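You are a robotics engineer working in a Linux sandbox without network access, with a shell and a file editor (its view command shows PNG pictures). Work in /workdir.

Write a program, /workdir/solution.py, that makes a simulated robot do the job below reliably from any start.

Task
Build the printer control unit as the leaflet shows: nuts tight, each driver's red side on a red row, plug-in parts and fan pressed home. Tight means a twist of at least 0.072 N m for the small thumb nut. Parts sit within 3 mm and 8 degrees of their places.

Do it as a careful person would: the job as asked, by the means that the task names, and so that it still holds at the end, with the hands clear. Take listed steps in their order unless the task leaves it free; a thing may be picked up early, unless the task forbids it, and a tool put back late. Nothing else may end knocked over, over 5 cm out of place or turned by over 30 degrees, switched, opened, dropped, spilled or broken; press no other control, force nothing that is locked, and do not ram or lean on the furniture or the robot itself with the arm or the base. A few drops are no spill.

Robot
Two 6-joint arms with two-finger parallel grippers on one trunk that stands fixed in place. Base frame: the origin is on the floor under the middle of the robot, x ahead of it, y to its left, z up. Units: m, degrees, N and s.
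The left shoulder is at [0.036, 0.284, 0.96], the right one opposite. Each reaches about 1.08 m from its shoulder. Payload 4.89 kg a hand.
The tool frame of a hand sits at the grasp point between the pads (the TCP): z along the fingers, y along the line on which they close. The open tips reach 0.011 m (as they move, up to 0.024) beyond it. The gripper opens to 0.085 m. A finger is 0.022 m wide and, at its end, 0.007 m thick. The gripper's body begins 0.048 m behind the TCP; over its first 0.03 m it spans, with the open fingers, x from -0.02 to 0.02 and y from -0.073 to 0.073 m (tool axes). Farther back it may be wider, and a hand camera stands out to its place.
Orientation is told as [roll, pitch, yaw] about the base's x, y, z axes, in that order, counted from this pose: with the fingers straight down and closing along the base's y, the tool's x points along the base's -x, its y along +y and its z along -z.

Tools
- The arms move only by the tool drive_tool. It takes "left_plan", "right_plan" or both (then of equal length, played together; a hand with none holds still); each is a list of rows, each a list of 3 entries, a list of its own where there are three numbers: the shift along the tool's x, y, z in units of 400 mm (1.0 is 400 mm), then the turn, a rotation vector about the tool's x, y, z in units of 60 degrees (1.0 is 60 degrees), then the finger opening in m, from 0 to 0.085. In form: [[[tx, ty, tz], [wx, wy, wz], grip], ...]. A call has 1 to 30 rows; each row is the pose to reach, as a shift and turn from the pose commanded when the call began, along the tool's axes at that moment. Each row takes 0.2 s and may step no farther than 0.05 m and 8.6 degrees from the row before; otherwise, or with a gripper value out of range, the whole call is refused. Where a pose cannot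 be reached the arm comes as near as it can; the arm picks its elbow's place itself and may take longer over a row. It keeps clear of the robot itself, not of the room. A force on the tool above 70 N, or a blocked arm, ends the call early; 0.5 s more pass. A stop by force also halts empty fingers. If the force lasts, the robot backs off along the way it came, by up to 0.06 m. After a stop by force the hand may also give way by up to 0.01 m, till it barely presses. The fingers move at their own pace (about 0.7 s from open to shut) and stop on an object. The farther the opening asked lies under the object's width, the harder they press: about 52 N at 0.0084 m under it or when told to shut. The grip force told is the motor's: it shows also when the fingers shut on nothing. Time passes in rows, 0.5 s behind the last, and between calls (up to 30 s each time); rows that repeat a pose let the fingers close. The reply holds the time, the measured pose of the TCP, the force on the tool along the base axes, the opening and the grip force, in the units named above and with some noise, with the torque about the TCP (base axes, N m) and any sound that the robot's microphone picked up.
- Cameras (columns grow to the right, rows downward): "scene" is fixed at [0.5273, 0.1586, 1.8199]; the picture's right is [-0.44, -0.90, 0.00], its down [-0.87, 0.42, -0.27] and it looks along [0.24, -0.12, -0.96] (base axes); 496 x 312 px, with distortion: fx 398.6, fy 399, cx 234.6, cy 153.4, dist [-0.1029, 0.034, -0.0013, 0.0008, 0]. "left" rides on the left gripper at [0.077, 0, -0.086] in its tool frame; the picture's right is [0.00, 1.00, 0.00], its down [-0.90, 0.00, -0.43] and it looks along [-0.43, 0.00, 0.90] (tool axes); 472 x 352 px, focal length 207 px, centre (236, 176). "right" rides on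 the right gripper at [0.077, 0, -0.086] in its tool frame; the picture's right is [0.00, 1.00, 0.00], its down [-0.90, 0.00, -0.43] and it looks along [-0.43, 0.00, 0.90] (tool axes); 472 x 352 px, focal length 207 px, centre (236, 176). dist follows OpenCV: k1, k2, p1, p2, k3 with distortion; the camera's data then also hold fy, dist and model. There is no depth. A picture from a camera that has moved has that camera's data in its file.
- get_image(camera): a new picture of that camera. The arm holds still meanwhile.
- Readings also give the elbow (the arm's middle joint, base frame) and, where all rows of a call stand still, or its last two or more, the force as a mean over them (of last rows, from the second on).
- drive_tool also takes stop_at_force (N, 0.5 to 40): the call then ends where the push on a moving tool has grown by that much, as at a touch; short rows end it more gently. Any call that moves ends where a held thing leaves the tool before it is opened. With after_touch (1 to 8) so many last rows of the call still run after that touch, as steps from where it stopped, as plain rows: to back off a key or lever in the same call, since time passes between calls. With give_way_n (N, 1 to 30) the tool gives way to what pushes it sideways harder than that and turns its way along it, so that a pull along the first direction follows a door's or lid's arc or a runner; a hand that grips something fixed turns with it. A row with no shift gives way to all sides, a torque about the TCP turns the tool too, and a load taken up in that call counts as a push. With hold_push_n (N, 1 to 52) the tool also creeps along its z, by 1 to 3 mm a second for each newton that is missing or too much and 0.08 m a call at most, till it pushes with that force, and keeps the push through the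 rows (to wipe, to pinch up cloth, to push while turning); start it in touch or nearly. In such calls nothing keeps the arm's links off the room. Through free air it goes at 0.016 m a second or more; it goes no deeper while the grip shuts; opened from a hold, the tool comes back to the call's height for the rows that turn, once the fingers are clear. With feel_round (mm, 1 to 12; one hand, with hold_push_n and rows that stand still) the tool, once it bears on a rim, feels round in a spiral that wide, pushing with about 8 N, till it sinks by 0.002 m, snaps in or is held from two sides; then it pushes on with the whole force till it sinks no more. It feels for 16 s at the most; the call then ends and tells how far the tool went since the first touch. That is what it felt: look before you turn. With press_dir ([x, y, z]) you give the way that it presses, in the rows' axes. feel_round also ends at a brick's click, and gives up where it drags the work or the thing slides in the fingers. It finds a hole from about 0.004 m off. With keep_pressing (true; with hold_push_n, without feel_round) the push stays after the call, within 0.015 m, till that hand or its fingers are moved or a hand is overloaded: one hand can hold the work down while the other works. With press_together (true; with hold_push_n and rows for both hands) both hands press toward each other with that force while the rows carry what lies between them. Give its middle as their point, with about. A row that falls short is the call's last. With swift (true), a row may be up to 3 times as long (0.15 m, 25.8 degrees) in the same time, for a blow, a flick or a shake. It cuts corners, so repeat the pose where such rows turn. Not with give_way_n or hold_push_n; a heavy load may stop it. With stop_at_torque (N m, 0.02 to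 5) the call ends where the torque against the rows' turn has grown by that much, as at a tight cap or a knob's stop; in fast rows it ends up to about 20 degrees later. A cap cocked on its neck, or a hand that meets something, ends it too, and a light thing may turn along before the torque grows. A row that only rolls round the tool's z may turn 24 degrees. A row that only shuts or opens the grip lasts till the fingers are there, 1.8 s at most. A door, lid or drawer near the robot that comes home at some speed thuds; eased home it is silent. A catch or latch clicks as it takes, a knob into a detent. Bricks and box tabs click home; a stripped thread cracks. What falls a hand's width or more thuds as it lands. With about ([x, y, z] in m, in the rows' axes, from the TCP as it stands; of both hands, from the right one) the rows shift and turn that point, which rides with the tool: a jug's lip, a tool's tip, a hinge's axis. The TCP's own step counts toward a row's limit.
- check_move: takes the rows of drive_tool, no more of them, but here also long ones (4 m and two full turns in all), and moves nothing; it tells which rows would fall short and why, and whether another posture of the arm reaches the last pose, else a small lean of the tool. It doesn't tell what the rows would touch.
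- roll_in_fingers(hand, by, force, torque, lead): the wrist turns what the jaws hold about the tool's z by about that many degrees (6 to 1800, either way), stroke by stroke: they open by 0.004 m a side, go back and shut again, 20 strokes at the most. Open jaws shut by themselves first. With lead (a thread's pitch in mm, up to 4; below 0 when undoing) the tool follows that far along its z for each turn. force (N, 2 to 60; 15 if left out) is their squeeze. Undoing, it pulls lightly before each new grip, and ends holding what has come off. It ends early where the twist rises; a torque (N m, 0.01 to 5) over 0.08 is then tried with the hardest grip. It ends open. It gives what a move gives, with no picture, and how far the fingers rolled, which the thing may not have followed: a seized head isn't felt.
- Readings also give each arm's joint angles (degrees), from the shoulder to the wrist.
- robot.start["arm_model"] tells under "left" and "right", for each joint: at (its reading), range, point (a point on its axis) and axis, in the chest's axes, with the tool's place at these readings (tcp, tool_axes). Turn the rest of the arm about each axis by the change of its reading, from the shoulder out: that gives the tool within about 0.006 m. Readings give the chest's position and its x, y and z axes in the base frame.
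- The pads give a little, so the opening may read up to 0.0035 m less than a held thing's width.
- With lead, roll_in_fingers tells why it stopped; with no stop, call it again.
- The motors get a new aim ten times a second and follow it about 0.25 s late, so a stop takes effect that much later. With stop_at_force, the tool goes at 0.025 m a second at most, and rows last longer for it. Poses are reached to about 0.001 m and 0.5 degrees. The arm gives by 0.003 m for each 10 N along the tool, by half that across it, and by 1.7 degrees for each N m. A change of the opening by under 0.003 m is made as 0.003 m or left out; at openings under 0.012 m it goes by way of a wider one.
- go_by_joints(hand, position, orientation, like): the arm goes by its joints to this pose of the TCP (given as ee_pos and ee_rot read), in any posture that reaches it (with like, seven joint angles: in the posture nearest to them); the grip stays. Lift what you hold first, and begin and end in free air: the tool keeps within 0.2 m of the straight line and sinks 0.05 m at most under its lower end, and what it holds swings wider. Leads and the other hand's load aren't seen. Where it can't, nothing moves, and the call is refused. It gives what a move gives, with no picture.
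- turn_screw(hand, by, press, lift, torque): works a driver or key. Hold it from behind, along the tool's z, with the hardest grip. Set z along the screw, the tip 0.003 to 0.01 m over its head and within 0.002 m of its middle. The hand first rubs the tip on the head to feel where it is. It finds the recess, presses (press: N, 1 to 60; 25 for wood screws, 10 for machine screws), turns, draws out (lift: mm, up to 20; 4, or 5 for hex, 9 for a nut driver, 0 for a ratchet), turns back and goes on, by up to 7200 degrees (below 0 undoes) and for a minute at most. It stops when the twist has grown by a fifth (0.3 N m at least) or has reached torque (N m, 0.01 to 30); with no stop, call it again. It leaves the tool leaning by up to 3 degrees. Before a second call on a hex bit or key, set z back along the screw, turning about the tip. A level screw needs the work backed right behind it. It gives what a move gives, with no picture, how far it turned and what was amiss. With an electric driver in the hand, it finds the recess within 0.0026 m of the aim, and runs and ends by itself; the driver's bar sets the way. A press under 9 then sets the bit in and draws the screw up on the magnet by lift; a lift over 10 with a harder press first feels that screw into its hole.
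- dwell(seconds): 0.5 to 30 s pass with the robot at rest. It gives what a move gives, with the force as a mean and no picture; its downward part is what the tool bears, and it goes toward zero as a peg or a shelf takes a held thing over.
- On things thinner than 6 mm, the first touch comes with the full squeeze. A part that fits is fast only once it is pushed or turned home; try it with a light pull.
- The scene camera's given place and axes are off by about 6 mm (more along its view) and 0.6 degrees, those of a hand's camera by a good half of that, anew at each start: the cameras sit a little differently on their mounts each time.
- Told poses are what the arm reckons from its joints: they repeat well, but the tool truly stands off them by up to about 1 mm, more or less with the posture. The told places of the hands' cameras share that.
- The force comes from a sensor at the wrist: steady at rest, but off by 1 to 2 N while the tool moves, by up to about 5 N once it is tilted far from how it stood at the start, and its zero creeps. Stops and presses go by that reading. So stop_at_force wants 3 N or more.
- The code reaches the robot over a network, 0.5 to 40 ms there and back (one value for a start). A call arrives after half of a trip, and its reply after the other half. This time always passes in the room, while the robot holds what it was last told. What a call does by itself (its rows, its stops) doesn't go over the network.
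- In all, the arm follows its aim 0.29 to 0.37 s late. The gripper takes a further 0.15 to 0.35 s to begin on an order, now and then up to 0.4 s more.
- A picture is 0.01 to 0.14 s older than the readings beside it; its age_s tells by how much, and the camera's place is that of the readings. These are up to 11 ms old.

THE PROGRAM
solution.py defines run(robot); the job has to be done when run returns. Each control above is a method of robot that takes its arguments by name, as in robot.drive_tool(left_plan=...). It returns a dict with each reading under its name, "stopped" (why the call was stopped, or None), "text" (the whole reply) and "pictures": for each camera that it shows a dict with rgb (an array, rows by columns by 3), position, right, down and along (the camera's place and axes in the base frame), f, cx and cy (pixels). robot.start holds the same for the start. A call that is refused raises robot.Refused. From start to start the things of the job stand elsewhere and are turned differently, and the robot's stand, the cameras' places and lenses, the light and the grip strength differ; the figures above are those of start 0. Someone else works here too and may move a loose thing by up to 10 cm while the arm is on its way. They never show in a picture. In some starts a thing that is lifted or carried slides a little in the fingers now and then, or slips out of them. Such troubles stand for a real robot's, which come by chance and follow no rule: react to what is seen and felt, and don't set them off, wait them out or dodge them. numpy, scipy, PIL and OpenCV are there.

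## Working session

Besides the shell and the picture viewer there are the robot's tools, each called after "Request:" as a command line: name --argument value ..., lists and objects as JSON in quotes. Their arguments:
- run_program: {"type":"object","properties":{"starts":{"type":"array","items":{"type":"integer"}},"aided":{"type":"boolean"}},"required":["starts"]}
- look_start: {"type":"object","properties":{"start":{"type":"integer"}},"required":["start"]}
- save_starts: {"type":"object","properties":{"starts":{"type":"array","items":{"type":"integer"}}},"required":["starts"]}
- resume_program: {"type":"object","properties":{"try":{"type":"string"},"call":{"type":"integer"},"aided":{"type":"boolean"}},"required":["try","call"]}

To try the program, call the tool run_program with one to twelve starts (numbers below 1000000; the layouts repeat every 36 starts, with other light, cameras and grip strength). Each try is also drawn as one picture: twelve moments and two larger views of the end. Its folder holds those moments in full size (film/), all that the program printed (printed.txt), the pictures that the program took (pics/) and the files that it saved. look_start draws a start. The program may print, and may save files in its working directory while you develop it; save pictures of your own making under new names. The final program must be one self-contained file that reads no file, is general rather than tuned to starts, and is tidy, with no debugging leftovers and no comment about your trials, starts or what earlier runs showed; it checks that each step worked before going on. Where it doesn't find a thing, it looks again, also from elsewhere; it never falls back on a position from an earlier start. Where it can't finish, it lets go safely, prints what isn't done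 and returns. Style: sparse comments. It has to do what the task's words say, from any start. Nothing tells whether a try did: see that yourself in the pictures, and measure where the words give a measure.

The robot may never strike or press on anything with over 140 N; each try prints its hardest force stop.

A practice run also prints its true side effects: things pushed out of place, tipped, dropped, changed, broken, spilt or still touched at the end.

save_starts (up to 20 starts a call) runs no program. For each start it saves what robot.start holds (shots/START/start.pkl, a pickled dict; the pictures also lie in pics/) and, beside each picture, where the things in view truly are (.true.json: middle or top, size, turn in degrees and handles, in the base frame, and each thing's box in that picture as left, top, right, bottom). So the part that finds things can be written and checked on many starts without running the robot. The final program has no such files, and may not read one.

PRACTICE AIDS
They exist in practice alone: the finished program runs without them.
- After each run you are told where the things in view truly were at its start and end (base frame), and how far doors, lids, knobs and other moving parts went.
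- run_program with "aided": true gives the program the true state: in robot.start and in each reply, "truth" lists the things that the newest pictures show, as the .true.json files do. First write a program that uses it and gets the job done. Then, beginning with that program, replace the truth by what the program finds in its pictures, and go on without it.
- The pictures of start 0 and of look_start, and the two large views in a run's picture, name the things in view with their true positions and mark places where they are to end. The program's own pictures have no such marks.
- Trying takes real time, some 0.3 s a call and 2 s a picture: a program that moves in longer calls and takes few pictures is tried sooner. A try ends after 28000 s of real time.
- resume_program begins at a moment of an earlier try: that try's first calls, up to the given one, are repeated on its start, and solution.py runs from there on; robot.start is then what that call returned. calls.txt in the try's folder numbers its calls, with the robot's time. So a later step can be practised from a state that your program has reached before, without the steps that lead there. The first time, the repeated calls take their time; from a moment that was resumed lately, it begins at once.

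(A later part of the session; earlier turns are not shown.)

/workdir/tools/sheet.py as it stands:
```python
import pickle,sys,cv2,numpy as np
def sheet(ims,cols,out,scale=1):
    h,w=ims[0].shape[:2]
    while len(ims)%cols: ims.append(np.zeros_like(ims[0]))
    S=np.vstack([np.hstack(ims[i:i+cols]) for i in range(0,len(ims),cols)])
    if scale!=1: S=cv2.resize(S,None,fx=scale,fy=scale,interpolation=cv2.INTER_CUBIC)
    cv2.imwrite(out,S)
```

```bash
cd /workdir; cat dev/p9_build.py dev/debug.py dev/g5.py; cat tools/build.sh tools/sub.py tools/n.sh
```

```text
# ---------------------------------------------------------------- building the unit

class Slot:
    """A place for a part on the supply or the board. entry is how many mm above its seat the part first meets it."""

    def __init__(self, kind, base, x, y, z, entry):
        self.kind, self.base, self.offset, self.entry = kind, base, frame(np.array([x, y, z]) * MM), entry
        self.fit = {'standoff': 'loose', 'board': 'loose', 'nut': 'screw'}.get(kind, 'push')
        self.inside = {'loose': 2, 'screw': entry - 0.7, 'push': entry - 3.3}[self.fit]
        self.thing, self.turn, self.done = None, 0, False

    def seat(self, scene):
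        return self.seats(scene)[self.turn]

    def seats(self, scene):
        seat = scene.one(self.base).pose @ self.offset
        return [seat @ frame(R=R) for R in turns(self.kind)] if self.kind not in KEYED else [seat]

    def point(self, site):
        """Where the slot will be with the supply at this site."""
        return apply(site, self.offset[:3, 3] + Z * (DECK + STANDOFF_TOP) * MM * (self.base == 'board'))


KEYED = ('board', 'driver', 'plug')
TWIST = 0.13


def leaflet():
    """The slots in the order in which the leaflet fills them."""
    board = DECK + STANDOFF_TOP
    return [*(Slot('standoff', 'supply', x, y, DECK, STUD_TOP - DECK - 1.5) for x, y in STUDS),
            Slot('board', 'supply', 0, 0, board, STUD_TOP - board - 1.5),
            *(Slot('nut', 'supply', x, y, board + PCB_TOP, STUD_TOP - board - PCB_TOP - 0.9) for x, y in STUDS),
            *(Slot(kind, 'board', x, y, SOCKET_TOP, -SHAPES[kind].corners[:, 2].min() / MM)
              for kind in ('driver', *FUSES, 'plug', 'relay') for x, y in SOCKETS[kind]),
            Slot('fan', 'supply', 0, 0, BLOCK_TOP, 6.9)]


class Builder(Handler):
    def __init__(self, robot):
        super().__init__(robot)
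        self.slots = leaflet()

    def pickers(self, slot, site):
        """The arms that should take a part from the table so that it gets to its slot."""
        setters = [arm for arm in self.arms if arm.spans(slot.point(site))]
        return setters if slot.kind in ROUND + ('board',) else [self.other(arm) for arm in setters]

    def lane(self, site, points):
        """How many mm points lie outside the ground that the supply needs, on its way and at the site."""
        supply = self.scene.one('supply')
        local, way = (apply(inv(supply.pose), p)[..., :2] for p in (points, site[:3, 3]))
        outside = [np.linalg.norm(np.maximum(np.abs(local - way * t) - supply.shape.half[0, :2], 0), axis=-1)
                   for t in np.linspace(0, 1, 12)]
        return np.min(outside, 0) / MM, outside[-1] / MM

    def in_the_way(self, site):
        things = [thing for thing in self.scene.things if not thing.placed]
        lanes = [self.lane(site, apply(thing.pose, thing.shape.corners if thing.shape.radius < 0.03 else thing.shape.dots[::9]))
                 for thing in things]
        start = self.scene.one('supply').pose
        return [thing for thing, (passing, staying) in zip(things, lanes)
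                if passing.min() < min(6, self.lane(start, apply(thing.pose, thing.shape.corners))[0].min() - 1)
                or staying.min() < (5 if thing.kind in FIXTURES else 18)]

    def choose_site(self):
        """Where the supply should stand so that the hands reach all slots, with the least clearing and carrying."""
        scene, supply, options = self.scene, self.scene.one('supply'), []
        for way in itertools.product(np.arange(0, -0.27, -0.015), np.arange(-0.24, 0.25, 0.015), [0]):
            site = shifted(supply.pose, way)
            if (apply(site, supply.shape.corners)[:, 0].min() < scene.front - 5 * MM
                    or max(slot.point(site)[0] for slot in self.slots) > scene.back - 0.105):
                continue
            pickers = [self.pickers(slot, site) for slot in self.slots]
            if all(pickers):
                options.append((6 * np.linalg.norm(way), site, pickers))
        reach = {thing: [arm for arm in self.arms if arm.spans(thing.centre)] for thing in scene.things}
        best = (np.inf, None)
        for cost, site, pickers in sorted(options, key=lambda option: option[0]):
            blocking = self.in_the_way(site) if cost < best[0] else [supply]
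            if not any(thing.kind in FIXTURES + ('board', 'large nut') for thing in blocking):
                for slot, arms in zip(self.slots, pickers):
                    cost += 0.1 * (len(arms) == 1) + np.mean([thing in blocking or not set(arms) & set(reach[thing])
                                                              for thing in scene.loose(slot.kind)] or 0)
                best = min(best, (cost, site), key=lambda option: option[0])
        return best[1]

    def draw_supply(self, site):
        scene, supply = self.scene, self.scene.one('supply')

        def uses(arm, thing, grasp, T):
            end = shifted(T, site[:3, 3] - supply.pose[:3, 3])
            return 0 if arm.leeway(end, above(end, 40)) > 0 else None

        arm, _ = self.pick(lambda: [supply], uses)
        arm.line(shifted(arm.pose, (site[:3, 3] - supply.pose[:3, 3]) * (1, 1, 0)), step=5, rest=1, stop_at_force=35)
        NOTE('dragged', arm.force, arm.width)
        self.let_go(arm, back=45)
        arm.grip(85)
        scene.review(arm.look(), supply)

    def position_supply(self):
        """Clears a lane and draws the supply to where both hands can work on it."""
        scene, supply = self.scene, self.scene.one('supply')
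        site = self.choose_site()
        NOTE('site', site[:3, 3], [t.kind for t in self.in_the_way(site)])
        for _ in range(14):
            blocking = self.in_the_way(site)
            if not blocking:
                break
            self.clear(blocking, site)
        if gap(site, supply.pose)[0] > 5:
            self.draw_supply(site)

    def clear(self, blocking, site):
        def keep_out(points):
            passing, staying = self.lane(site, points)
            return np.minimum(passing + 15, staying - 12) * (passing > 18)

        def pickers(thing):
            return self.pickers(next(slot for slot in self.slots if slot.kind == thing.kind), site)

        def uses(arm, thing, grasp, T):
            place = self.resting_place(arm, thing, inv(T) @ thing.pose, grasp.width, pickers(thing), keep_out)
            return None if place is None else 0

        arm, _ = self.pick(lambda: [thing for thing in self.in_the_way(site) if thing.kind in FROM_ABOVE], uses)
        self.put_down(arm, pickers(arm.held), keep_out)

    def berth(self, arm, slot, tool, width):
        """The cost and the number of the best seat for a part held with the tool so; or None."""
        options, now = [], joints(arm.hand, arm.pose)[5]
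        for k, seat in enumerate(slot.seats(self.scene)):
            T = seat @ tool
            if arm.leeway(T, shifted(T, Z * 0.04)) > 0:
                roll = joints(arm.hand, T)[5]
                options.append((abs(roll) / 200 + abs(roll - now) / 400, k, T))
        best = (np.inf,)
        for cost, k, T in sorted(options, key=lambda option: option[0]):
            if cost < best[0]:
                room = min(self.scene.room(gripper(round(width + margin)), above(T, margin / 4)) for margin in (0, 5))
                best = min(best, (cost + 0.5 * max(2 - room, 0), k)) if room > 0.2 else best
        return best if len(best) > 1 else None

    def fetch(self, slot):
        """Gets a part for the slot into a hand that can set it in."""
        site = self.scene.one('supply').pose

        @functools.lru_cache(maxsize=None)
        def takers(arm):
            found = [(self.berth(arm, slot, grasp.tool, grasp.width), grasp) for grasp in top_grasps(slot.kind)
                     if grasp.tool[2, 2] < -0.999 and (slot.kind not in ROUND or abs(grasp.tool[0, 1]) > 0.999)]
            return [(berth[0], grasp) for berth, grasp in found if berth]

        def direct(arm, grasp, tool):
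            if grasp.use == 'set':
                berth = self.berth(arm, slot, tool, grasp.width)
                return berth and berth[0]
            return 0 if grasp.use == 'pass' and takers(self.other(arm)) else None

        def uses(arm, thing, grasp, T):
            cost = direct(arm, grasp, inv(thing.pose) @ T)
            if cost is None and slot.kind != 'board':
                place = self.resting_place(arm, thing, inv(T) @ thing.pose, grasp.width, self.pickers(slot, site))
                return None if place is None else 3 * (grasp.use != 'move')
            return cost

        for _ in range(6):
            arm, grasp = self.pick(lambda: self.scene.loose(slot.kind), uses)
            if direct(arm, grasp, inv(arm.hold)) is None:
                self.put_down(arm, self.pickers(slot, site))
            elif grasp.use == 'set':
                return arm
            else:
                return self.hand_over(arm, [option for option in takers(self.other(arm)) if self.passable(arm, option[1])])
        raise Setback('it could not be brought within reach')

    def sight(self, arm, slot):
        """Measures the slot's base, and the part in the fingers, in one picture."""
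        view, base = arm.look(), self.scene.one(slot.base)
        if not self.scene.locate(base, view, [(arm.held.shape, view.tool @ arm.hold)] if arm.held else []):
            raise Moved(f'the {base.kind} is not where it was')
        NOTE(DEBUG[-1])
        if arm.held:
            self.measure_hold(arm, view)
        return view

    def aim(self, arm, slot):
        """Brings the held part to just above its slot."""
        for attempt in range(5):
            berth = self.berth(arm, slot, inv(arm.hold), arm.span)
            if not berth:
                raise Setback('it cannot be set in as it is held')
            slot.turn = berth[1] if attempt == 0 else slot.turn
            hover = shifted(slot.seat(self.scene) @ inv(arm.hold), Z * (slot.entry + 3) * MM)
            off, turned = gap(arm.pose, hover)
            if attempt == 0 or off > 12 or turned > 8:
                self.travel(arm, shifted(hover, Z * 7 * MM))
            else:
                arm.line(hover, step=5, rest=1)
                arm.settle(hover)
                if off < 1 and turned < 1.5:
                    return
            self.sight(arm, slot)
        raise Setback('it does not keep still in the fingers')

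    def rise(self, arm, slot):
        """How many mm the held part stands above its seat."""
        return ((arm.pose @ arm.hold)[2, 3] - slot.seat(self.scene)[2, 3]) / MM

    def insert(self, arm, slot):
        """Lowers the held part into its slot, feeling for the way in where it meets the rim."""
        def entered():
            self.check_grip(arm)
            rise = self.rise(arm, slot)
            NOTE('  rise %.1f' % rise, 'lateral', (apply(inv(slot.seat(self.scene)), (arm.pose @ arm.hold)[:3, 3])[:2] / MM).round(1), arm.force, arm.width)
            return rise < slot.inside or slot.fit == 'push' and rise < min(touch - 1.1, slot.entry - 0.5)

        for radius in (2, 3, 4):
            self.aim(arm, slot)
            arm.line(shifted(slot.seat(self.scene) @ inv(arm.hold), -Z * 1.5 * MM), step=2, rest=1, stop_at_force=5)
            touch = self.rise(arm, slot)
            NOTE('touch', slot.kind, 'rise %.1f' % touch)
            if slot.fit == 'push' and touch < slot.entry + 2:
                arm.push(20)
            if not entered():
                arm.push(20 if slot.fit == 'push' else 8, feel_round=radius)
            if entered():
                return
            if arm.line(shifted(arm.pose, Z * (slot.entry + 4 - self.rise(arm, slot)) * MM), step=3, stop_at_force=6):
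                NOTE('held fast')
                return self.check_grip(arm)
        raise Setback('it does not go in')

    def upright(self, arm, slot, height, opening):
        """The tool straight over a slot, turned much as it is now, with the fingertips so many mm above the seat."""
        point = apply(slot.seat(self.scene), Z * (height + fingertip(opening)) * MM)
        return frame(point, Rotation.align_vectors([-Z], [arm.pose[:3, 2]])[0].as_matrix() @ arm.pose[:3, :3])

    def probe(self, arm, slot, press=0):
        """Touches the part in a slot with shut fingers, presses it if it is in, and gives its height over the seat."""
        T = self.upright(arm, slot, SHAPES[slot.kind].corners[:, 2].max() / MM, 0)
        clear = shifted(T, Z * (slot.entry + 7) * MM)
        arm.line(shifted(arm.pose, Z * max(clear[2, 3] - arm.pose[2, 3], 0)), step=8)
        arm.line(clear, 0, step=8, rest=4)
        touched = arm.line(shifted(T, -Z * 3 * MM), step=3, rest=1, stop_at_force=4)
        rise = (arm.pose[2, 3] - T[2, 3]) / MM if touched else np.inf
        NOTE('probe', slot.kind, '%.1f' % rise)
        if press and rise < slot.entry - 1.2:
            arm.push(press)
            rise = (arm.pose[2, 3] - T[2, 3]) / MM
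            NOTE('pressed', '%.1f' % rise, arm.force)
        arm.line(clear, step=8)
        return rise

    def tighten(self, arm, slot):
        """Turns a nut that sits on its stud down until it is tight."""
        rolled = 0
        for by, lead in ((360, 0.7), (1050, 0.1), (1050, 0.1), (1050, 0.1), (1050, 0.1)):
            reply = arm.call('roll_in_fingers', hand=arm.hand, by=by, force=15, torque=TWIST, lead=lead)
            rolled += reply['fingers rolled']
            arm.opening = arm.width
            NOTE('rolled', rolled, reply['stopped'])
            if reply['stopped'] and self.probe(arm, slot) < 1.5:
                return True
            arm.line(self.upright(arm, slot, 8.5 + 12 * bool(reply['stopped']), 16), 25, step=8, rest=3)
            self.sight(arm, slot)
            arm.settle(self.upright(arm, slot, 8.5, 16))
        return False

    def fill(self, slot):
        scene = self.scene
        if not any(arm.spans(slot.point(scene.one('supply').pose)) for arm in self.arms):
            self.position_supply()
        arm = self.fetch(slot)
        self.insert(arm, slot)
        thing = self.let_go(arm, 6, 0 if slot.fit == 'screw' else 12)
        thing.pose, thing.placed, slot.thing = slot.seat(scene), True, thing
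        if slot.fit == 'screw':
            slot.done = self.tighten(arm, slot)
        elif slot.fit == 'push':
            slot.done = self.probe(arm, slot, 50) < 1.5
        else:
            slot.done = True
        if not slot.done:
            scene.things.remove(thing)
            self.search(slot.kind, thing.centre, 0.1)
            raise Setback('it is not home')

    def recover(self):
        """Frees the hands after a setback, and looks for what they have lost."""
        lost = []
        for arm in sorted(self.arms, key=lambda arm: bool(arm.held and arm.gripping)):
            if arm.held and arm.held.kind == 'supply':
                self.let_go(arm)
            elif arm.held and arm.gripping:
                with contextlib.suppress(Setback):
                    self.put_down(arm, self.arms)
            if arm.held and arm.gripping:
                self.set_free(arm, self.scene.height(arm.held.shape, arm.pose @ arm.hold) + 5)
            elif arm.held:
                lost.append((arm.held.kind, arm.pose[:3, 3]))
                arm.held = None
            if self.room(arm, arm.pose, arm.opening) < 25:
                arm.line(above(arm.pose, 30), step=10)
        for kind, point in lost:
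            NOTE('lost', kind)
            if kind != 'board':
                self.search(kind, point, 0.15)
        if self.scene.sides and not self.scene.one('board'):
            self.survey()

    def attempt(self, step, kind=None):
        """Carries out a step, taking it up again after setbacks; gives the reason if it cannot be done."""
        setback = None
        for _ in range(6):
            try:
                if setback:
                    self.recover()
                if isinstance(setback, Moved):
                    self.survey()
                if isinstance(setback, Missing) and kind:
                    self.search(kind, self.scene.one('supply').centre, 1)
                return step()
            except Setback as caught:
                setback = caught
                NOTE('SETBACK', kind, repr(caught), traceback.extract_tb(caught.__traceback__)[-1].name)
        return setback
# ==== development only
import pickle, time, traceback, base64, resource
np.set_printoptions(precision=4,suppress=True,linewidth=200,legacy='1.25')
LIMIT=[99]; NOTES=[]; TALK=[0]; SHOTS=[]; CALLS=[0]; ROBOT=[None]; LOOKS=[0]
def live(): return not isinstance(ROBOT[0].r,Replay)
def NOTE(*a):
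    NOTES.append(f'[{CALLS[0]}] '+' '.join(map(str,a)))
    if live(): open('notes.txt','a').write(NOTES[-1]+'\n')
    elif TALK[0]: print(NOTES[-1])
    if a[0]=='SETBACK' and sum('SETBACK' in n for n in NOTES)>=LIMIT[0]: raise End()
def _look(self):
    r=self.robot.get_image(camera=self.hand); p=dict(r['pictures'][self.hand]); v=View(p,self)
    p.update(hand=self.hand,state={k:x for k,x in self.readings.items() if k not in('pictures','text','truth','arm_model')},truth=r.get('truth'),call=CALLS[0],
             mount=self.mount,held=self.held.kind if self.held else None,hold=self.hold,
             things=[(t.kind,t.pose,t.shape.solids if t.kind=='other' else None,t.placed) for t in WORLD[0].scene.things] if WORLD else [])
    v.meta=p; v.number=LOOKS[0]; LOOKS[0]+=1
    if live(): pickle.dump(p,open('looks.pkl','ab'))
    return v
Arm.look=_look; WORLD=[]
def save(): NOTE('memory MB',resource.getrusage(resource.RUSAGE_SELF).ru_maxrss//1000,'cpu',round(time.process_time()))
class Counting:
    def __init__(s,r):
        s.r=r; s.start=r.start; s.Refused=r.Refused; ROBOT[0]=s
        if live(): pickle.dump(r.start,open('replies.pkl','wb'))
    def __getattr__(s,k):
        f=getattr(s.r,k)
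        def g(**kw):
            CALLS[0]+=1
            try: r=f(**kw)
            except s.Refused as e: r=str(e)
            if live(): pickle.dump((k,kw,r),open('replies.pkl','ab'))
            if isinstance(r,str): raise s.Refused(r)
            extra=[l for l in r['text'].split('\n') if l and not l.startswith(('left_','right_','time_s','chest','left joints allow','right joints allow','stopped','stops so far','hardest press','strokes','fingers rolled'))] if k!='get_image' else []
            why=(r.get('stopped') or '').replace('; the commanded pose is now the measured one','')
            if extra or (why and not('stop_at_force' in kw and 'as much as was asked' in why)): NOTE('   |',k,why,extra or '')
            return r
        return g
def stream(path):
    with open(path,'rb') as f:
        while True:
            try: yield pickle.load(f)
            except (EOFError,pickle.UnpicklingError): return
class End(BaseException): pass
class Replay:
    class Refused(Exception): pass
    def __init__(s,path,limit=None): s.it=stream(path+'/replies.pkl'); s.start=next(s.it); s.n=0; s.limit=limit or 1e9
    def __getattr__(s,k):
        def g(**kw):
            e=next(s.it,None)
            if s.n>=s.limit or e is None or e[0]!=k: raise End(s.n,k)
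            s.n+=1
            if isinstance(e[2],str): raise s.Refused(e[2])
            return e[2]
        return g
def checkpoint(w,name):
    sc=w.scene
    d=dict(scene={k:v for k,v in vars(sc).items() if k!='things'},mounts=[a.mount for a in w.arms],
           things=[(t.kind,t.pose,t.shape.solids if t.kind=='other' else None,t.placed,t.quality) for t in sc.things],
           slots=[(s.done,sc.things.index(s.thing) if s.thing in sc.things else None) for s in w.slots])
    if live(): open(f'cp_{name}.py','w').write(f'STATE={base64.b64encode(pickle.dumps(d))!r}\n')
    NOTE('== checkpoint',name,'call',CALLS[0],'t',w.arms[0].readings['time_s'])
def restore(w,state=None):
    d=pickle.loads(base64.b64decode(state or STATE)); sc=w.scene; vars(sc).update(d['scene'])
    for a,m in zip(w.arms,d['mounts']): a.mount=m
    for kind,pose,solids,placed,q in d['things']:
        t=Thing(kind,pose,solids and Shape(solids)); t.placed,t.quality=placed,q; sc.things.append(t)
    for s,(done,k) in zip(w.slots,d['slots']): s.done,s.thing=done,None if k is None else sc.things[k]
SKIP=(5,6,7,8,11,12); LIMIT[0]=6
def main(w):
    w.attempt(w.survey); w.attempt(w.position_supply); checkpoint(w,'placed')
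    for i,slot in enumerate(w.slots):
        if i in SKIP: continue
        NOTE('=== slot',i,slot.kind)
        r=w.attempt(lambda:w.fill(slot),slot.kind)
        if r: print('not done',i,slot.kind,r); w.recover()
        checkpoint(w,str(i))
def run(robot):
    w=Builder(Counting(robot)); WORLD.append(w)
    try: main(w)
    except End: pass
    except Exception: traceback.print_exc(limit=-2)
    finally: save(); print(sum('SETBACK' in n for n in NOTES),'setbacks; done',sum(s.done for s in w.slots))
#!/bin/bash
cd /workdir; cat dev/p[1-9]_*.py > solution.py; for f in "$@"; do cat dev/$f.py >> solution.py; done; python3 -m py_compile solution.py && wc -l solution.py
def sub(p,a,b):
    import glob; p=glob.glob('/workdir/dev/'+p+'*.py')[0]
    s=open(p).read(); assert s.count(a)==1,(p,a,s.count(a)); open(p,'w').write(s.replace(a,b))
def between(p,a,b,new):
    """replaces from the start of a up to the start of b"""
    import glob; p=glob.glob('/workdir/dev/'+p+'*.py')[0]
    s=open(p).read(); assert s.count(a)==1,(p,a,s.count(a)); i=s.index(a); j=s.index(b,i+1) if b else len(s); open(p,'w').write(s[:i]+new+s[j:])
#!/bin/bash
# notes of a run from call $2 to call $3
grep -v "locate\|checkpoint" /workdir/runs/$1/notes.txt | awk -F'[][]' -v a=${2:-0} -v b=${3:-99999} '$2>=a && $2<=b' | sed 's/; the commanded pose now lies.*as the tool got//; s/the force on the tool changed by as much as was asked/touch/; s/ (left hand)//; s/ (right hand)//; s/drive_tool //' | cut -c1-${4:-170}
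```

View /workdir/start0/pics/000_scene.png

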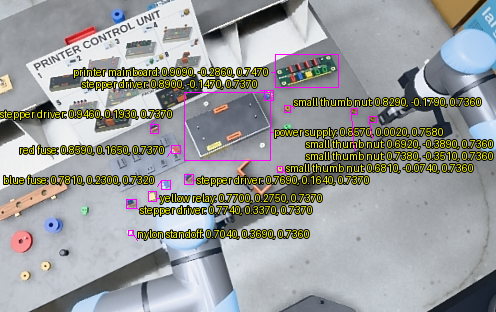

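```bash
cd /workdir; ls runs | tail -12; ls runs/017* | head -30; cat tools/replay.py tools/layouts.py; cat /tmp/t21.py; cat tools/lib.py
```

```text
019_start24
019_start25
019_start26
019_start27
019_start28
019_start29
019_start30
019_start31
019_start32
019_start33
019_start34
019_start35
runs/017_start11:
calls.txt
cp_0.py
cp_1.py
cp_10.py
cp_13.py
cp_14.py
cp_15.py
cp_2.py
cp_3.py
cp_4.py
cp_9.py
cp_placed.py
film
film.png
looks.pkl
notes.txt
pics
printed.txt
replies.pkl
solution.py

runs/017_start2:
calls.txt
cp_0.py
cp_1.py
cp_2.py
cp_3.py
cp_4.py
cp_placed.py
exec(open('/workdir/tools/lib.py').read())
exec(compile(open('/workdir/dev/debug.py').read(),'/workdir/dev/debug.py','exec'),globals())
def replay(path,main,limit=None):
    """runs main(w) on the logged replies; returns the builder as it stood at the end"""
    CALLS[0]=LOOKS[0]=0
    w=Builder(Counting(Replay('/workdir/runs/'+path,limit))); WORLD[:]=[w]
    try: main(w)
    except End as e: print('replay ended',e.args)
    except Exception: traceback.print_exc()
    return w
def looks(path): return list(stream('/workdir/runs/'+path+'/looks.pkl'))
def view_of(p):
    """the view of a logged look, with .things as believed just before it"""
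    a=Arm(None,p['hand'],dict(p['state'])); a.mount=p['mount']; v=View(p,a); v.meta=p; v.number=p['call']
    v.things=[]
    for kind,pose,solids,placed in p['things']:
        t=Thing(kind,pose,solids and Shape(solids)); t.placed=placed; v.things.append(t)
    if p['held']: a.held,a.hold=Thing(p['held'],v.tool@p['hold']),p['hold']
    return v
def whole(v,s=1):
    a=overlay(v,[t.solid for t in v.things if t.shape.edges.size]+([v.arm.held.solid] if v.arm.held else []),c=(236,176),half=(236,176),s=s,gain=1.1,found=False)
    cv2.putText(a,f"{v.meta['call']} {v.arm.hand}",(5,20),0,0.6,(0,255,255),2); return a
def label(a,t): cv2.putText(a,str(t),(5,20),0,0.6,(0,255,255),2); return a
def world(path,name):
    """a builder restored from a checkpoint, without a robot"""
    g={}; exec(open(f'/workdir/runs/{path}/cp_{name}.py').read(),g)
    w=Builder(Counting(Replay('/workdir/runs/'+path))); restore(w,g['STATE']); return w
exec(open('/workdir/tools/replay.py').read())
import os
def sweep_looks(s):
    if s<12: return pickle.load(open(f'/workdir/runs/008_start{s}/log.pkl','rb'))[:12]
    return looks(f"{'018' if s<24 else '019'}_start{s}")
def sweep_views(s,w=None):
    L=sweep_looks(s); rd=dict(L[0]['state']); w=w or Builder(type('R',(),dict(start=rd))); views=[]
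    for p in L:
        w.arms[0].readings.update(p['state']); v=View(p,w.arms[p['hand']=='right']); v.meta=p; views.append(v)
    return w,views
def cached(s,fresh=False):
    f=f'/tmp/scene{s}.pkl'
    if fresh or not os.path.exists(f):
        w,views=sweep_views(s); w.sweep=lambda:views; w.survey(); sc=w.scene
        pickle.dump(dict(scene={k:v for k,v in vars(sc).items() if k!='things'},mounts=[a.mount for a in w.arms],rd=w.arms[0].readings,truth=truth_in(views),
           things=[(t.kind,t.pose,t.shape.solids if t.kind=='other' else None,t.placed,t.quality) for t in sc.things]),open(f,'wb'))
    d=pickle.load(open(f,'rb')); w=Builder(type('R',(),dict(start=d['rd']))); vars(w.scene).update(d['scene']); w.truth=d['truth']
    for a,m in zip(w.arms,d['mounts']): a.mount=m
    for kind,pose,solids,placed,q in d['things']:
        t=Thing(kind,pose,solids and Shape(solids)); t.placed,t.quality=placed,q; w.scene.things.append(t)
    return w
def compare(w):
    out=[]; used=set()
    for u in w.truth:
        kind=NAMES.get(u['name'])
        if not kind: continue
        c=[t for t in w.scene.all(kind) if np.linalg.norm((t.centre-u['centre'])[:2])<0.012]
        if not c: out.append(f"MISS {kind}{u['centre'][:2]}"); continue
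        t=c[0]; used.add(t); d=np.linalg.norm((t.centre-u['centre'])[:2])/MM; dy=(heading(t.pose)-u['yaw']+180)%360-180
        if kind in('caddy',): dy=(dy+180)%360-180
        if d>3.5 or abs(tilt(t.pose)-u['tilt'])>12 or kind in('supply','board','caddy') and abs(dy)>2: out.append(f"off {kind} {d:.0f}mm yaw{dy:.0f} tilt{tilt(t.pose):.0f}/{u['tilt']}")
    out+=[f'ghost {t.kind}{t.centre.round(2)}' for t in w.scene.things if t not in used and t.kind in FROM_ABOVE]
    return out
def NOTE(*a): pass
exec(open('/workdir/tools/layouts.py').read())
for s in map(int,sys.argv[1:]):
    try:
        t0=time.time(); w=cached(s,True); t1=time.time(); site=w.choose_site()
        none=[t.kind for t in w.scene.things if t.kind in FROM_ABOVE and not w.best_grasp([t],lambda *a:0)]
        print(s,'f%.2f b%.3f'%(w.scene.front,w.scene.back),compare(w),'NOSITE' if site is None else (site[:2,3].round(2),len(w.in_the_way(site))),'nograsp',none,'%.0fs'%(t1-t0),flush=True)
    except Exception as e: print(s,'ERR',repr(e),flush=True)
import sys,pickle,glob,time
sys.path.insert(0,'/workdir/tools')
from sheet import sheet
for _f in sorted(glob.glob('/workdir/dev/p[1-9]_*.py')): exec(compile(open(_f).read(),_f,'exec'),globals())
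np.set_printoptions(precision=4,suppress=True,linewidth=200)
def load(path):
    L=pickle.load(open(path,'rb')); rd={}; rd.update(L[0]['state']); arms={h:Arm(None,h,rd) for h in HANDS}; views=[]; truth=[]
    for p in L:
        rd.update(p['state']); v=View(p,arms[p['hand']]); v.meta=p; views.append(v)
        if 'mount' in p: arms[p['hand']].mount=p['mount']
        tr=p.get('truth') or []
        for t in tr['things'] if isinstance(tr,dict) else tr:
            if not any(u['name']==t['name'] and u['centre']==t['centre'] for u in truth): truth.append(t)
    return arms,views,truth
def overlay(view,things,c=None,half=60,s=4,gain=1.3,found=True,flip=True):
    """things: (shape, pose in base)"""
    things=[(sh,inv(view.pose)@T) for sh,T in things]
    if c is None: c=view.pixels(apply(things[0][1],things[0][0].centre))
    hx,hy=(half,half) if np.isscalar(half) else half
    o=np.round(c).astype(int)-(hx,hy); o=np.clip(o,-300,450)
    a=cv2.copyMakeBorder(np.clip(view.rgb,0,255),500,500,500,500,0)[o[1]+500:o[1]+500+2*hy,o[0]+500:o[0]+500+2*hx,::-1]
    a=(255*(a/255.)**(1/gain)).astype(np.uint8)
    a=np.ascontiguousarray(cv2.resize(a,None,fx=s,fy=s,interpolation=cv2.INTER_CUBIC))
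    for i,(sh,T) in enumerate(things):
        P,uv,n,w,cl=find_edges(view,sh,T,things[:i]+things[i+1:],2)
        if not len(P): continue
        for q,r,k in zip(view.pixels(apply(T,P)),uv,cl):
            cv2.circle(a,tuple(np.round(((q-o+0.5)*s-0.5)*16).astype(int)),14,(255,0,255),-1,cv2.LINE_AA,4)
            if found and k>0.3: cv2.circle(a,tuple(np.round(((r-o+0.5)*s-0.5)*16).astype(int)),10,(255,255,0),-1,cv2.LINE_AA,4)
    return np.ascontiguousarray(a[::-1,::-1]) if flip else a
def signmap(v):
    col=np.array([(0,0,255),(255,80,0),(0,255,0),(0,255,255),(0,120,255),(255,255,255),(90,0,90)],np.float32)
    a=np.einsum('khw,kc->hwc',v.signs[:7]/255,col)+(1-v.free)[...,None]*60
    return np.ascontiguousarray(np.clip(a,0,255).astype(np.uint8)[::-1,::-1])
def raw(v): return np.ascontiguousarray(np.clip(v.rgb,0,255).astype(np.uint8)[::-1,::-1,::-1])

NAMES={'power supply':'supply','printer mainboard':'board','nylon standoff':'standoff','small thumb nut':'nut','stepper driver':'driver','red fuse':'red fuse','blue fuse':'blue fuse','yellow relay':'relay','green terminal plug':'plug','orange fan bridge':'fan','grey parts caddy':'caddy'}
def truth_of(v):
    tr=v.meta.get('truth') or []
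    return tr['things'] if isinstance(tr,dict) else tr
def grid(ims,cols):
    while len(ims)%cols: ims.append(np.zeros_like(ims[0]))
    cv2.imwrite('/workdir/v/a.png',np.vstack([np.hstack(ims[i:i+cols]) for i in range(0,len(ims),cols)]))
def offline(path):
    arms,views,truth=load(path); w=Workcell.__new__(Workcell); w.arms=list(arms.values()); w.scene=Scene(); w.sweep=lambda:views[:12]
    for a in w.arms: a.mount=CAMERA
    w.survey(); return w,views,truth
def truth_in(views):
    out=[]
    for v in views:
        for t in truth_of(v):
            if not any(u['name']==t['name'] and u['centre']==t['centre'] for u in out): out.append(t)
    return out
def tilt(T): return np.degrees(np.arccos(np.clip(T[2,2],-1,1)))
def desc(t): return f"{t.kind}@{t.centre.round(3)} tilt {tilt(t.pose):.0f}"+(f" m{t.merit:.0f} s{t.share:.2f} q{t.quality:.2f} n{len(t.views)}" if hasattr(t,'merit') else '')
def last(): return sorted(glob.glob('/workdir/runs/*'))[-1]
def inhand(v,half=45,s=4,hold=None,**k):
    return overlay(v,[(SHAPES[v.meta['held']],v.tool@(v.meta['hold'] if hold is None else hold))],half=half,s=s,**k)
```

```bash
cd /workdir; for s in 3 7; do echo "--- $s"; grep -n "=== slot 9" runs/017_start$s/notes.txt | head -1; c=$(grep "=== slot 9" runs/017_start$s/notes.txt | head -1 | sed 's/^\[\([0-9]*\)\].*/\1/'); tools/n.sh 017_start$s $c 9999 150 | grep -v "^\[[0-9]*\] hold\|descent\|grip width" | head -70; done
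```

```text
--- 3
68:[175] === slot 9 driver
[175] === slot 9 driver
[189] handover touched False early 0.6 width 9.2 of 9.4 [0.3 0.5 1. ] [0.  1.1 0.1]
[209] touch driver rise 4.6
[211]   rise 2.1 lateral [0.3 0.8] [-0.4 -0.5 10.7] 9.2
[211]   rise 2.1 lateral [0.3 0.8] [-0.4 -0.5 10.7] 9.2
[216] probe driver 2.8
[217]    |  ['heard: snap']
[218] pressed -0.3 [-5.5  2.7 25.9]
[219] === slot 10 driver
[235] handover touched False early 0.5 width 9.2 of 9.4 [0.2 1.  1.3] [ 1.3 -0.1  0.2]
[251] touch driver rise 5.0
[253]   rise 4.4 lateral [0.1 0.6] [-3.1 -1.2 11.2] 9.2
[254]    |  ['the right tool went since the first touch: [-0.003, -0.0016, -0.0003]']
[255]   rise 4.1 lateral [ 1.6 -2.5] [1.8 0.8 4.6] 9.2
[268] touch driver rise 5.1
[270]   rise 4.1 lateral [-0.3  1. ] [ 0.4 -1.  10.9] 9.2
[271]    | stopped in row 3: it sank and bears again, or is held from two sides ['the right tool went since the first touch: [-0.0015, -0.0033, -0.000
[271]   rise 3.6 lateral [ 2.  -0.2] [-0.8 -0.1  1.9] 9.2
[276] probe driver 4.1
[277]    |  ['heard: snap']
[278] pressed -1.0 [-1.8  1.3 25. ]
[279] === slot 13 red fuse
[294] handover touched False early -0.3 width 5.6 of 5.2 [ 0.7 -1.3 -0.2] [0.2 2.6 0.7]
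[319] touch red fuse rise 6.3
[320]    |  ['heard: snap']
[321]   rise 1.1 lateral [0.3 0. ] [-3.3 -1.6 10.8] 5.199999999999999
[321]   rise 1.1 lateral [0.3 0. ] [-3.3 -1.6 10.8] 5.199999999999999
[326] probe red fuse 0.4
[328] pressed -0.3 [-6.  -3.5 26.1]
[329] === slot 14 blue fuse
[357] handover touched False early 0.0 width 5.2 of 5.2 [ 1.6  3.3 -0.9] [-1.5 -1.   1.3]
[373] touch blue fuse rise 5.4
[374]    |  ['heard: snap']
[375]   rise 0.9 lateral [-0.7 -0. ] [-0.6  0.  10.5] 5.199999999999999
[375]   rise 0.9 lateral [-0.7 -0. ] [-0.6  0.  10.5] 5.199999999999999
[380] probe blue fuse 0.3
[382] pressed -0.3 [-7.4  2.2 23.4]
[383] === slot 15 plug
[398] handover touched False early 0.2 width 16.0 of 15.9 [0.7 0.  0. ] [ 0.   1.3 -0.5]
[413] touch plug rise 7.0
[415]   rise 4.5 lateral [0.5 0.7] [-1.2 -2.6  9.9] 16.0
[415]   rise 4.5 lateral [0.5 0.7] [-1.2 -2.6  9.9] 16.0
[420] probe plug 4.8
[421]    |  ['heard: snap']
[422] pressed 0.1 [-8.7 -4.7 24.2]
[423] === slot 16 plug
[486] SETBACK plug Setback('the fingers did not get hold of it') take
[489] gone plug
[512] handover touched False early -0.5 width 16.0 of 15.9 [-0.2 -0.5  0.1] [ 1.5  1.4 -0.1]
[523] SETBACK plug Moved('the board is not where it was') sight
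[556] SETBACK plug Missing('it is not to be seen') pick
[575] handover touched False early -0.3 width 0.0 of 15.9 [ 0.9  2.1 -0.6] [ 0.6 -1.3 -0.4]
[577] SETBACK plug Setback('the other hand did not get hold of it') hand_over
[614] handover touched False early 0.2 width 16.0 of 15.9 [ 2.3  1.3 -0.1] [-1.5  0.   1.2]
[621] SETBACK plug Moved('the board is not where it was') sight
[658] SETBACK plug Setback('there is no way to take hold of it') pick
[658] memory MB 359 cpu 68
--- 7
64:[160] === slot 9 driver
[160] === slot 9 driver
[176] handover touched False early 0.9 width 0.0 of 9.4 [-0.8  6.5 -1.2] [-0.2 -4.5  1.4]
[178] SETBACK driver Setback('the other hand did not get hold of it') hand_over
[201] handover touched False early -0.1 width 9.4 of 9.4 [-1.6  1.4  0.1] [-0.1  1.9 -0.1]
[217] touch driver rise 6.2
[219]   rise 5.5 lateral [0.  1.5] [-1.5  0.1  9.1] 9.4
[220]    | stopped in row 3: it sank and bears again, or is held from two sides ['the right tool went since the first touch: [-0.0024, 0.0001, -0.0048
[220]   rise 0.6 lateral [-0.5 -1.2] [-0.1  0.3  1. ] 9.4
[225] probe driver 1.4
[227] pressed 0.6 [-4.6 -2.3 26.1]
[228] === slot 10 driver
[244] handover touched False early 0.3 width 9.4 of 9.4 [-0.3  0.7  0.1] [0.  1.9 0.4]
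[258] touch driver rise 6.2
[260]   rise 5.6 lateral [-0.2  1.3] [-0.6  0.1 11.6] 9.4
[261]    | stopped in row 3: it sank and bears again, or is held from two sides ['the right tool went since the first touch: [-0.0026, -0.001, -0.0056
[261]   rise 0.0 lateral [ 0.2 -1.6] [-0.7 -0.2  2.5] 9.4
[266] probe driver 1.1
[268] pressed 0.4 [-4.  -1.6 24.6]
[269] === slot 13 red fuse
[284] handover touched False early -0.2 width 5.8 of 5.2 [-1.5  0.3  0.4] [0.9 2.7 0.2]
[297] touch red fuse rise 3.8
[298]    |  ['heard: snap']
[299]   rise -1.5 lateral [-0.1 -1.1] [-1.2  0.5 11.8] 5.0
[299]   rise -1.5 lateral [-0.1 -1.1] [-1.2  0.5 11.8] 5.0
[304] probe red fuse 1.2
[306] pressed 0.4 [-4.  -1.8 22.8]
[307] === slot 14 blue fuse
[322] handover touched False early -0.4 width 5.8 of 5.2 [-0.5 -1.2 -1.3] [0.  4.1 0.8]
[337] touch blue fuse rise 7.8
[338]    |  ['heard: snap']
[339]   rise 2.5 lateral [ 0.  -1.2] [-1.1 -3.7  9.2] 5.0
[339]   rise 2.5 lateral [ 0.  -1.2] [-1.1 -3.7  9.2] 5.0
[344] probe blue fuse 1.5
[346] pressed 0.6 [-8.1 -2.  24.3]
[347] === slot 15 plug
[362] handover touched False early -0.5 width 12.2 of 12.1 [ 1.  -1.7 -0.3] [-1.8  3.4  0.2]
[377] touch plug rise 8.7
[379]   rise 8.4 lateral [-0.5  0.3] [-3.4 -1.3 10.1] 12.200000000000001
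[380]    | stopped in row 3: it sank and bears again, or is held from two sides ['the right tool went since the first touch: [-0.0017, -0.0024, -0.006
[380]   rise 1.7 lateral [ 1.5 -1.3] [-2.   0.   2.6] 12.200000000000001
[385] probe plug 2.1
[387] pressed 1.6 [-8.2 -1.6 22.8]
[413] SETBACK plug Setback('it is not home') fill
[429] handover touched False early 0.2 width 16.6 of 15.9 [-1.7  0.7  1.4] [ 0.6  1.7 -0.5]
[433] SETBACK plug Setback('the right arm did not arrive: None') travel
[453] handover touched False early -0.0 width 0.0 of 15.9 [ 0.   2.1 -0.7] [-1.   1.2  1. ]
[455] SETBACK plug Setback('the other hand did not get hold of it') hand_over
[485] handover touched False early 0.5 width 0.0 of 15.9 [-0.9  0.7  0.7] [ 0.   1.5 -0.7]
[487] SETBACK plug Setback('the other hand did not get hold of it') hand_over
[516] handover touched False early -0.8 width 0.0 of 15.9 [ 0.2  1.7 -0.5] [0.3 1.  1.1]
[518] SETBACK plug Setback('the other hand did not get hold of it') hand_over
[518] memory MB 291 cpu 45
```

```bash
cd /workdir; grep -h "sank and bears\|first touch" runs/017_*/notes.txt | cut -c1-330; for s in 2 11; do echo "--- $s"; c=$(grep "=== slot 9" runs/017_start$s/notes.txt | head -1 | sed 's/^\[\([0-9]*\)\].*/\1/'); tools/n.sh 017_start$s $c 9999 130 | grep "touch \|rise\|probe\|pressed\|snap\|slot\|held" | head -50; done
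```

```text
[193]    | drive_tool stopped in row 3 (left hand): it sank and bears again, or is held from two sides ['the left tool went since the first touch: [0.0017, -0.0009, -0.0001]']
[347]    | drive_tool stopped in row 3 (right hand): it sank and bears again, or is held from two sides ['the right tool went since the first touch: [-0.0004, 0.0003, -0.0059]', 'heard: snap']
[388]    | drive_tool  ['the right tool went since the first touch: [-0.0006, -0.001, -0.0022]']
[438]    | drive_tool  ['the right tool went since the first touch: [-0.0001, -0.0005, -0.0002]']
[139]    | drive_tool stopped in row 3 (right hand): it sank and bears again, or is held from two sides ['the right tool went since the first touch: [-0.0008, -0.0006, 0.0001]']
[127]    | drive_tool stopped in row 3 (right hand): it sank and bears again, or is held from two sides ['the right tool went since the first touch: [0.0, -0.0001, -0.018]']
[254]    | drive_tool  ['the right tool went since the first touch: [-0.003, -0.0016, -0.0003]']
[271]    | drive_tool stopped in row 3 (right hand): it sank and bears again, or is held from two sides ['the right tool went since the first touch: [-0.0015, -0.0033, -0.0005]']
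[73]    | drive_tool stopped in row 3 (left hand): it sank and bears again, or is held from two sides ['the left tool went since the first touch: [-0.001, 0.0008, 0.0]']
[220]    | drive_tool stopped in row 3 (right hand): it sank and bears again, or is held from two sides ['the right tool went since the first touch: [-0.0024, 0.0001, -0.0048]', 'heard: snap']
[261]    | drive_tool stopped in row 3 (right hand): it sank and bears again, or is held from two sides ['the right tool went since the first touch: [-0.0026, -0.001, -0.0056]', 'heard: snap']
[380]    | drive_tool stopped in row 3 (right hand): it sank and bears again, or is held from two sides ['the right tool went since the first touch: [-0.0017, -0.0024, -0.0067]', 'heard: snap']
--- 2
[162] === slot 9 driver
[198] touch driver rise 5.7
[200]   rise 4.1 lateral [0.2 0.7] [-2.7  1.  10.8] 9.1
[200]   rise 4.1 lateral [0.2 0.7] [-2.7  1.  10.8] 9.1
[205] probe driver 7.1
--- 11
[217] === slot 9 driver
[251] touch driver rise 3.8
[252]    |  ['heard: snap']
[253]   rise -0.9 lateral [0.6 0.4] [-1.3 -0.3 10. ] 9.1
[253]   rise -0.9 lateral [0.6 0.4] [-1.3 -0.3 10. ] 9.1
[258] probe driver 0.7
[260] pressed -0.1 [-6.   2.2 26.1]
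[261] === slot 10 driver
[292] touch driver rise 4.8
[293]    |  ['heard: snap']
[294]   rise -0.6 lateral [0.9 0.7] [-3.  -1.8  9.9] 9.1
[294]   rise -0.6 lateral [0.9 0.7] [-3.  -1.8  9.9] 9.1
[299] probe driver 0.4
[301] pressed -0.5 [-5.5 -2.7 24.2]
[302] === slot 13 red fuse
[312]    | stopped in row 19: the held thing left the tool 
[312] SETBACK red fuse Setback('the left arm did not arrive: stopped in row 19: the held thing left the tool; the commanded pose i
[344] touch red fuse rise 5.5
[346]   rise 5.3 lateral [ 0.7 -0.6] [-1.4  0.9  8.9] 5.1000000000000005
[347]    | stopped in row 3: it sank and bears again, or is held from two sides ['the right tool went since the first touch: [-0.0
[347]   rise -0.7 lateral [0.7 0.5] [ 1.  -0.5  0.8] 5.1000000000000005
[352] probe red fuse 0.7
[354] pressed -0.2 [-5.8 -3.6 22.9]
[355] === slot 14 blue fuse
[385] touch blue fuse rise 6.2
[387]   rise 5.9 lateral [-0.1 -0. ] [-2.1 -0.8  9. ] 5.1000000000000005
[389]   rise 3.8 lateral [-1.1  0.7] [0.7 1.7 3.4] 5.1000000000000005
[394] probe blue fuse 4.3
[395]    |  ['heard: snap']
[396] pressed -0.3 [-5.6 -0.8 22.8]
[397] === slot 15 plug
[435] touch plug rise 5.0
[437]   rise 4.5 lateral [-0.5  0.1] [-2.6 -1.5  9.4] 12.3
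[439]   rise 4.1 lateral [0.  0.2] [-0.3  3.9  4.5] 12.3
[452] touch plug rise 5.0
[454]   rise 2.3 lateral [-0.4  0.2] [-2.3 -1.  10.1] 12.3
[454]   rise 2.3 lateral [-0.4  0.2] [-2.3 -1.  10.1] 12.3
[459] probe plug 4.3
[460]    |  ['heard: snap']
[461] pressed 0.2 [-5.5 -2.5 21.7]
[462] === slot 16 plug
```

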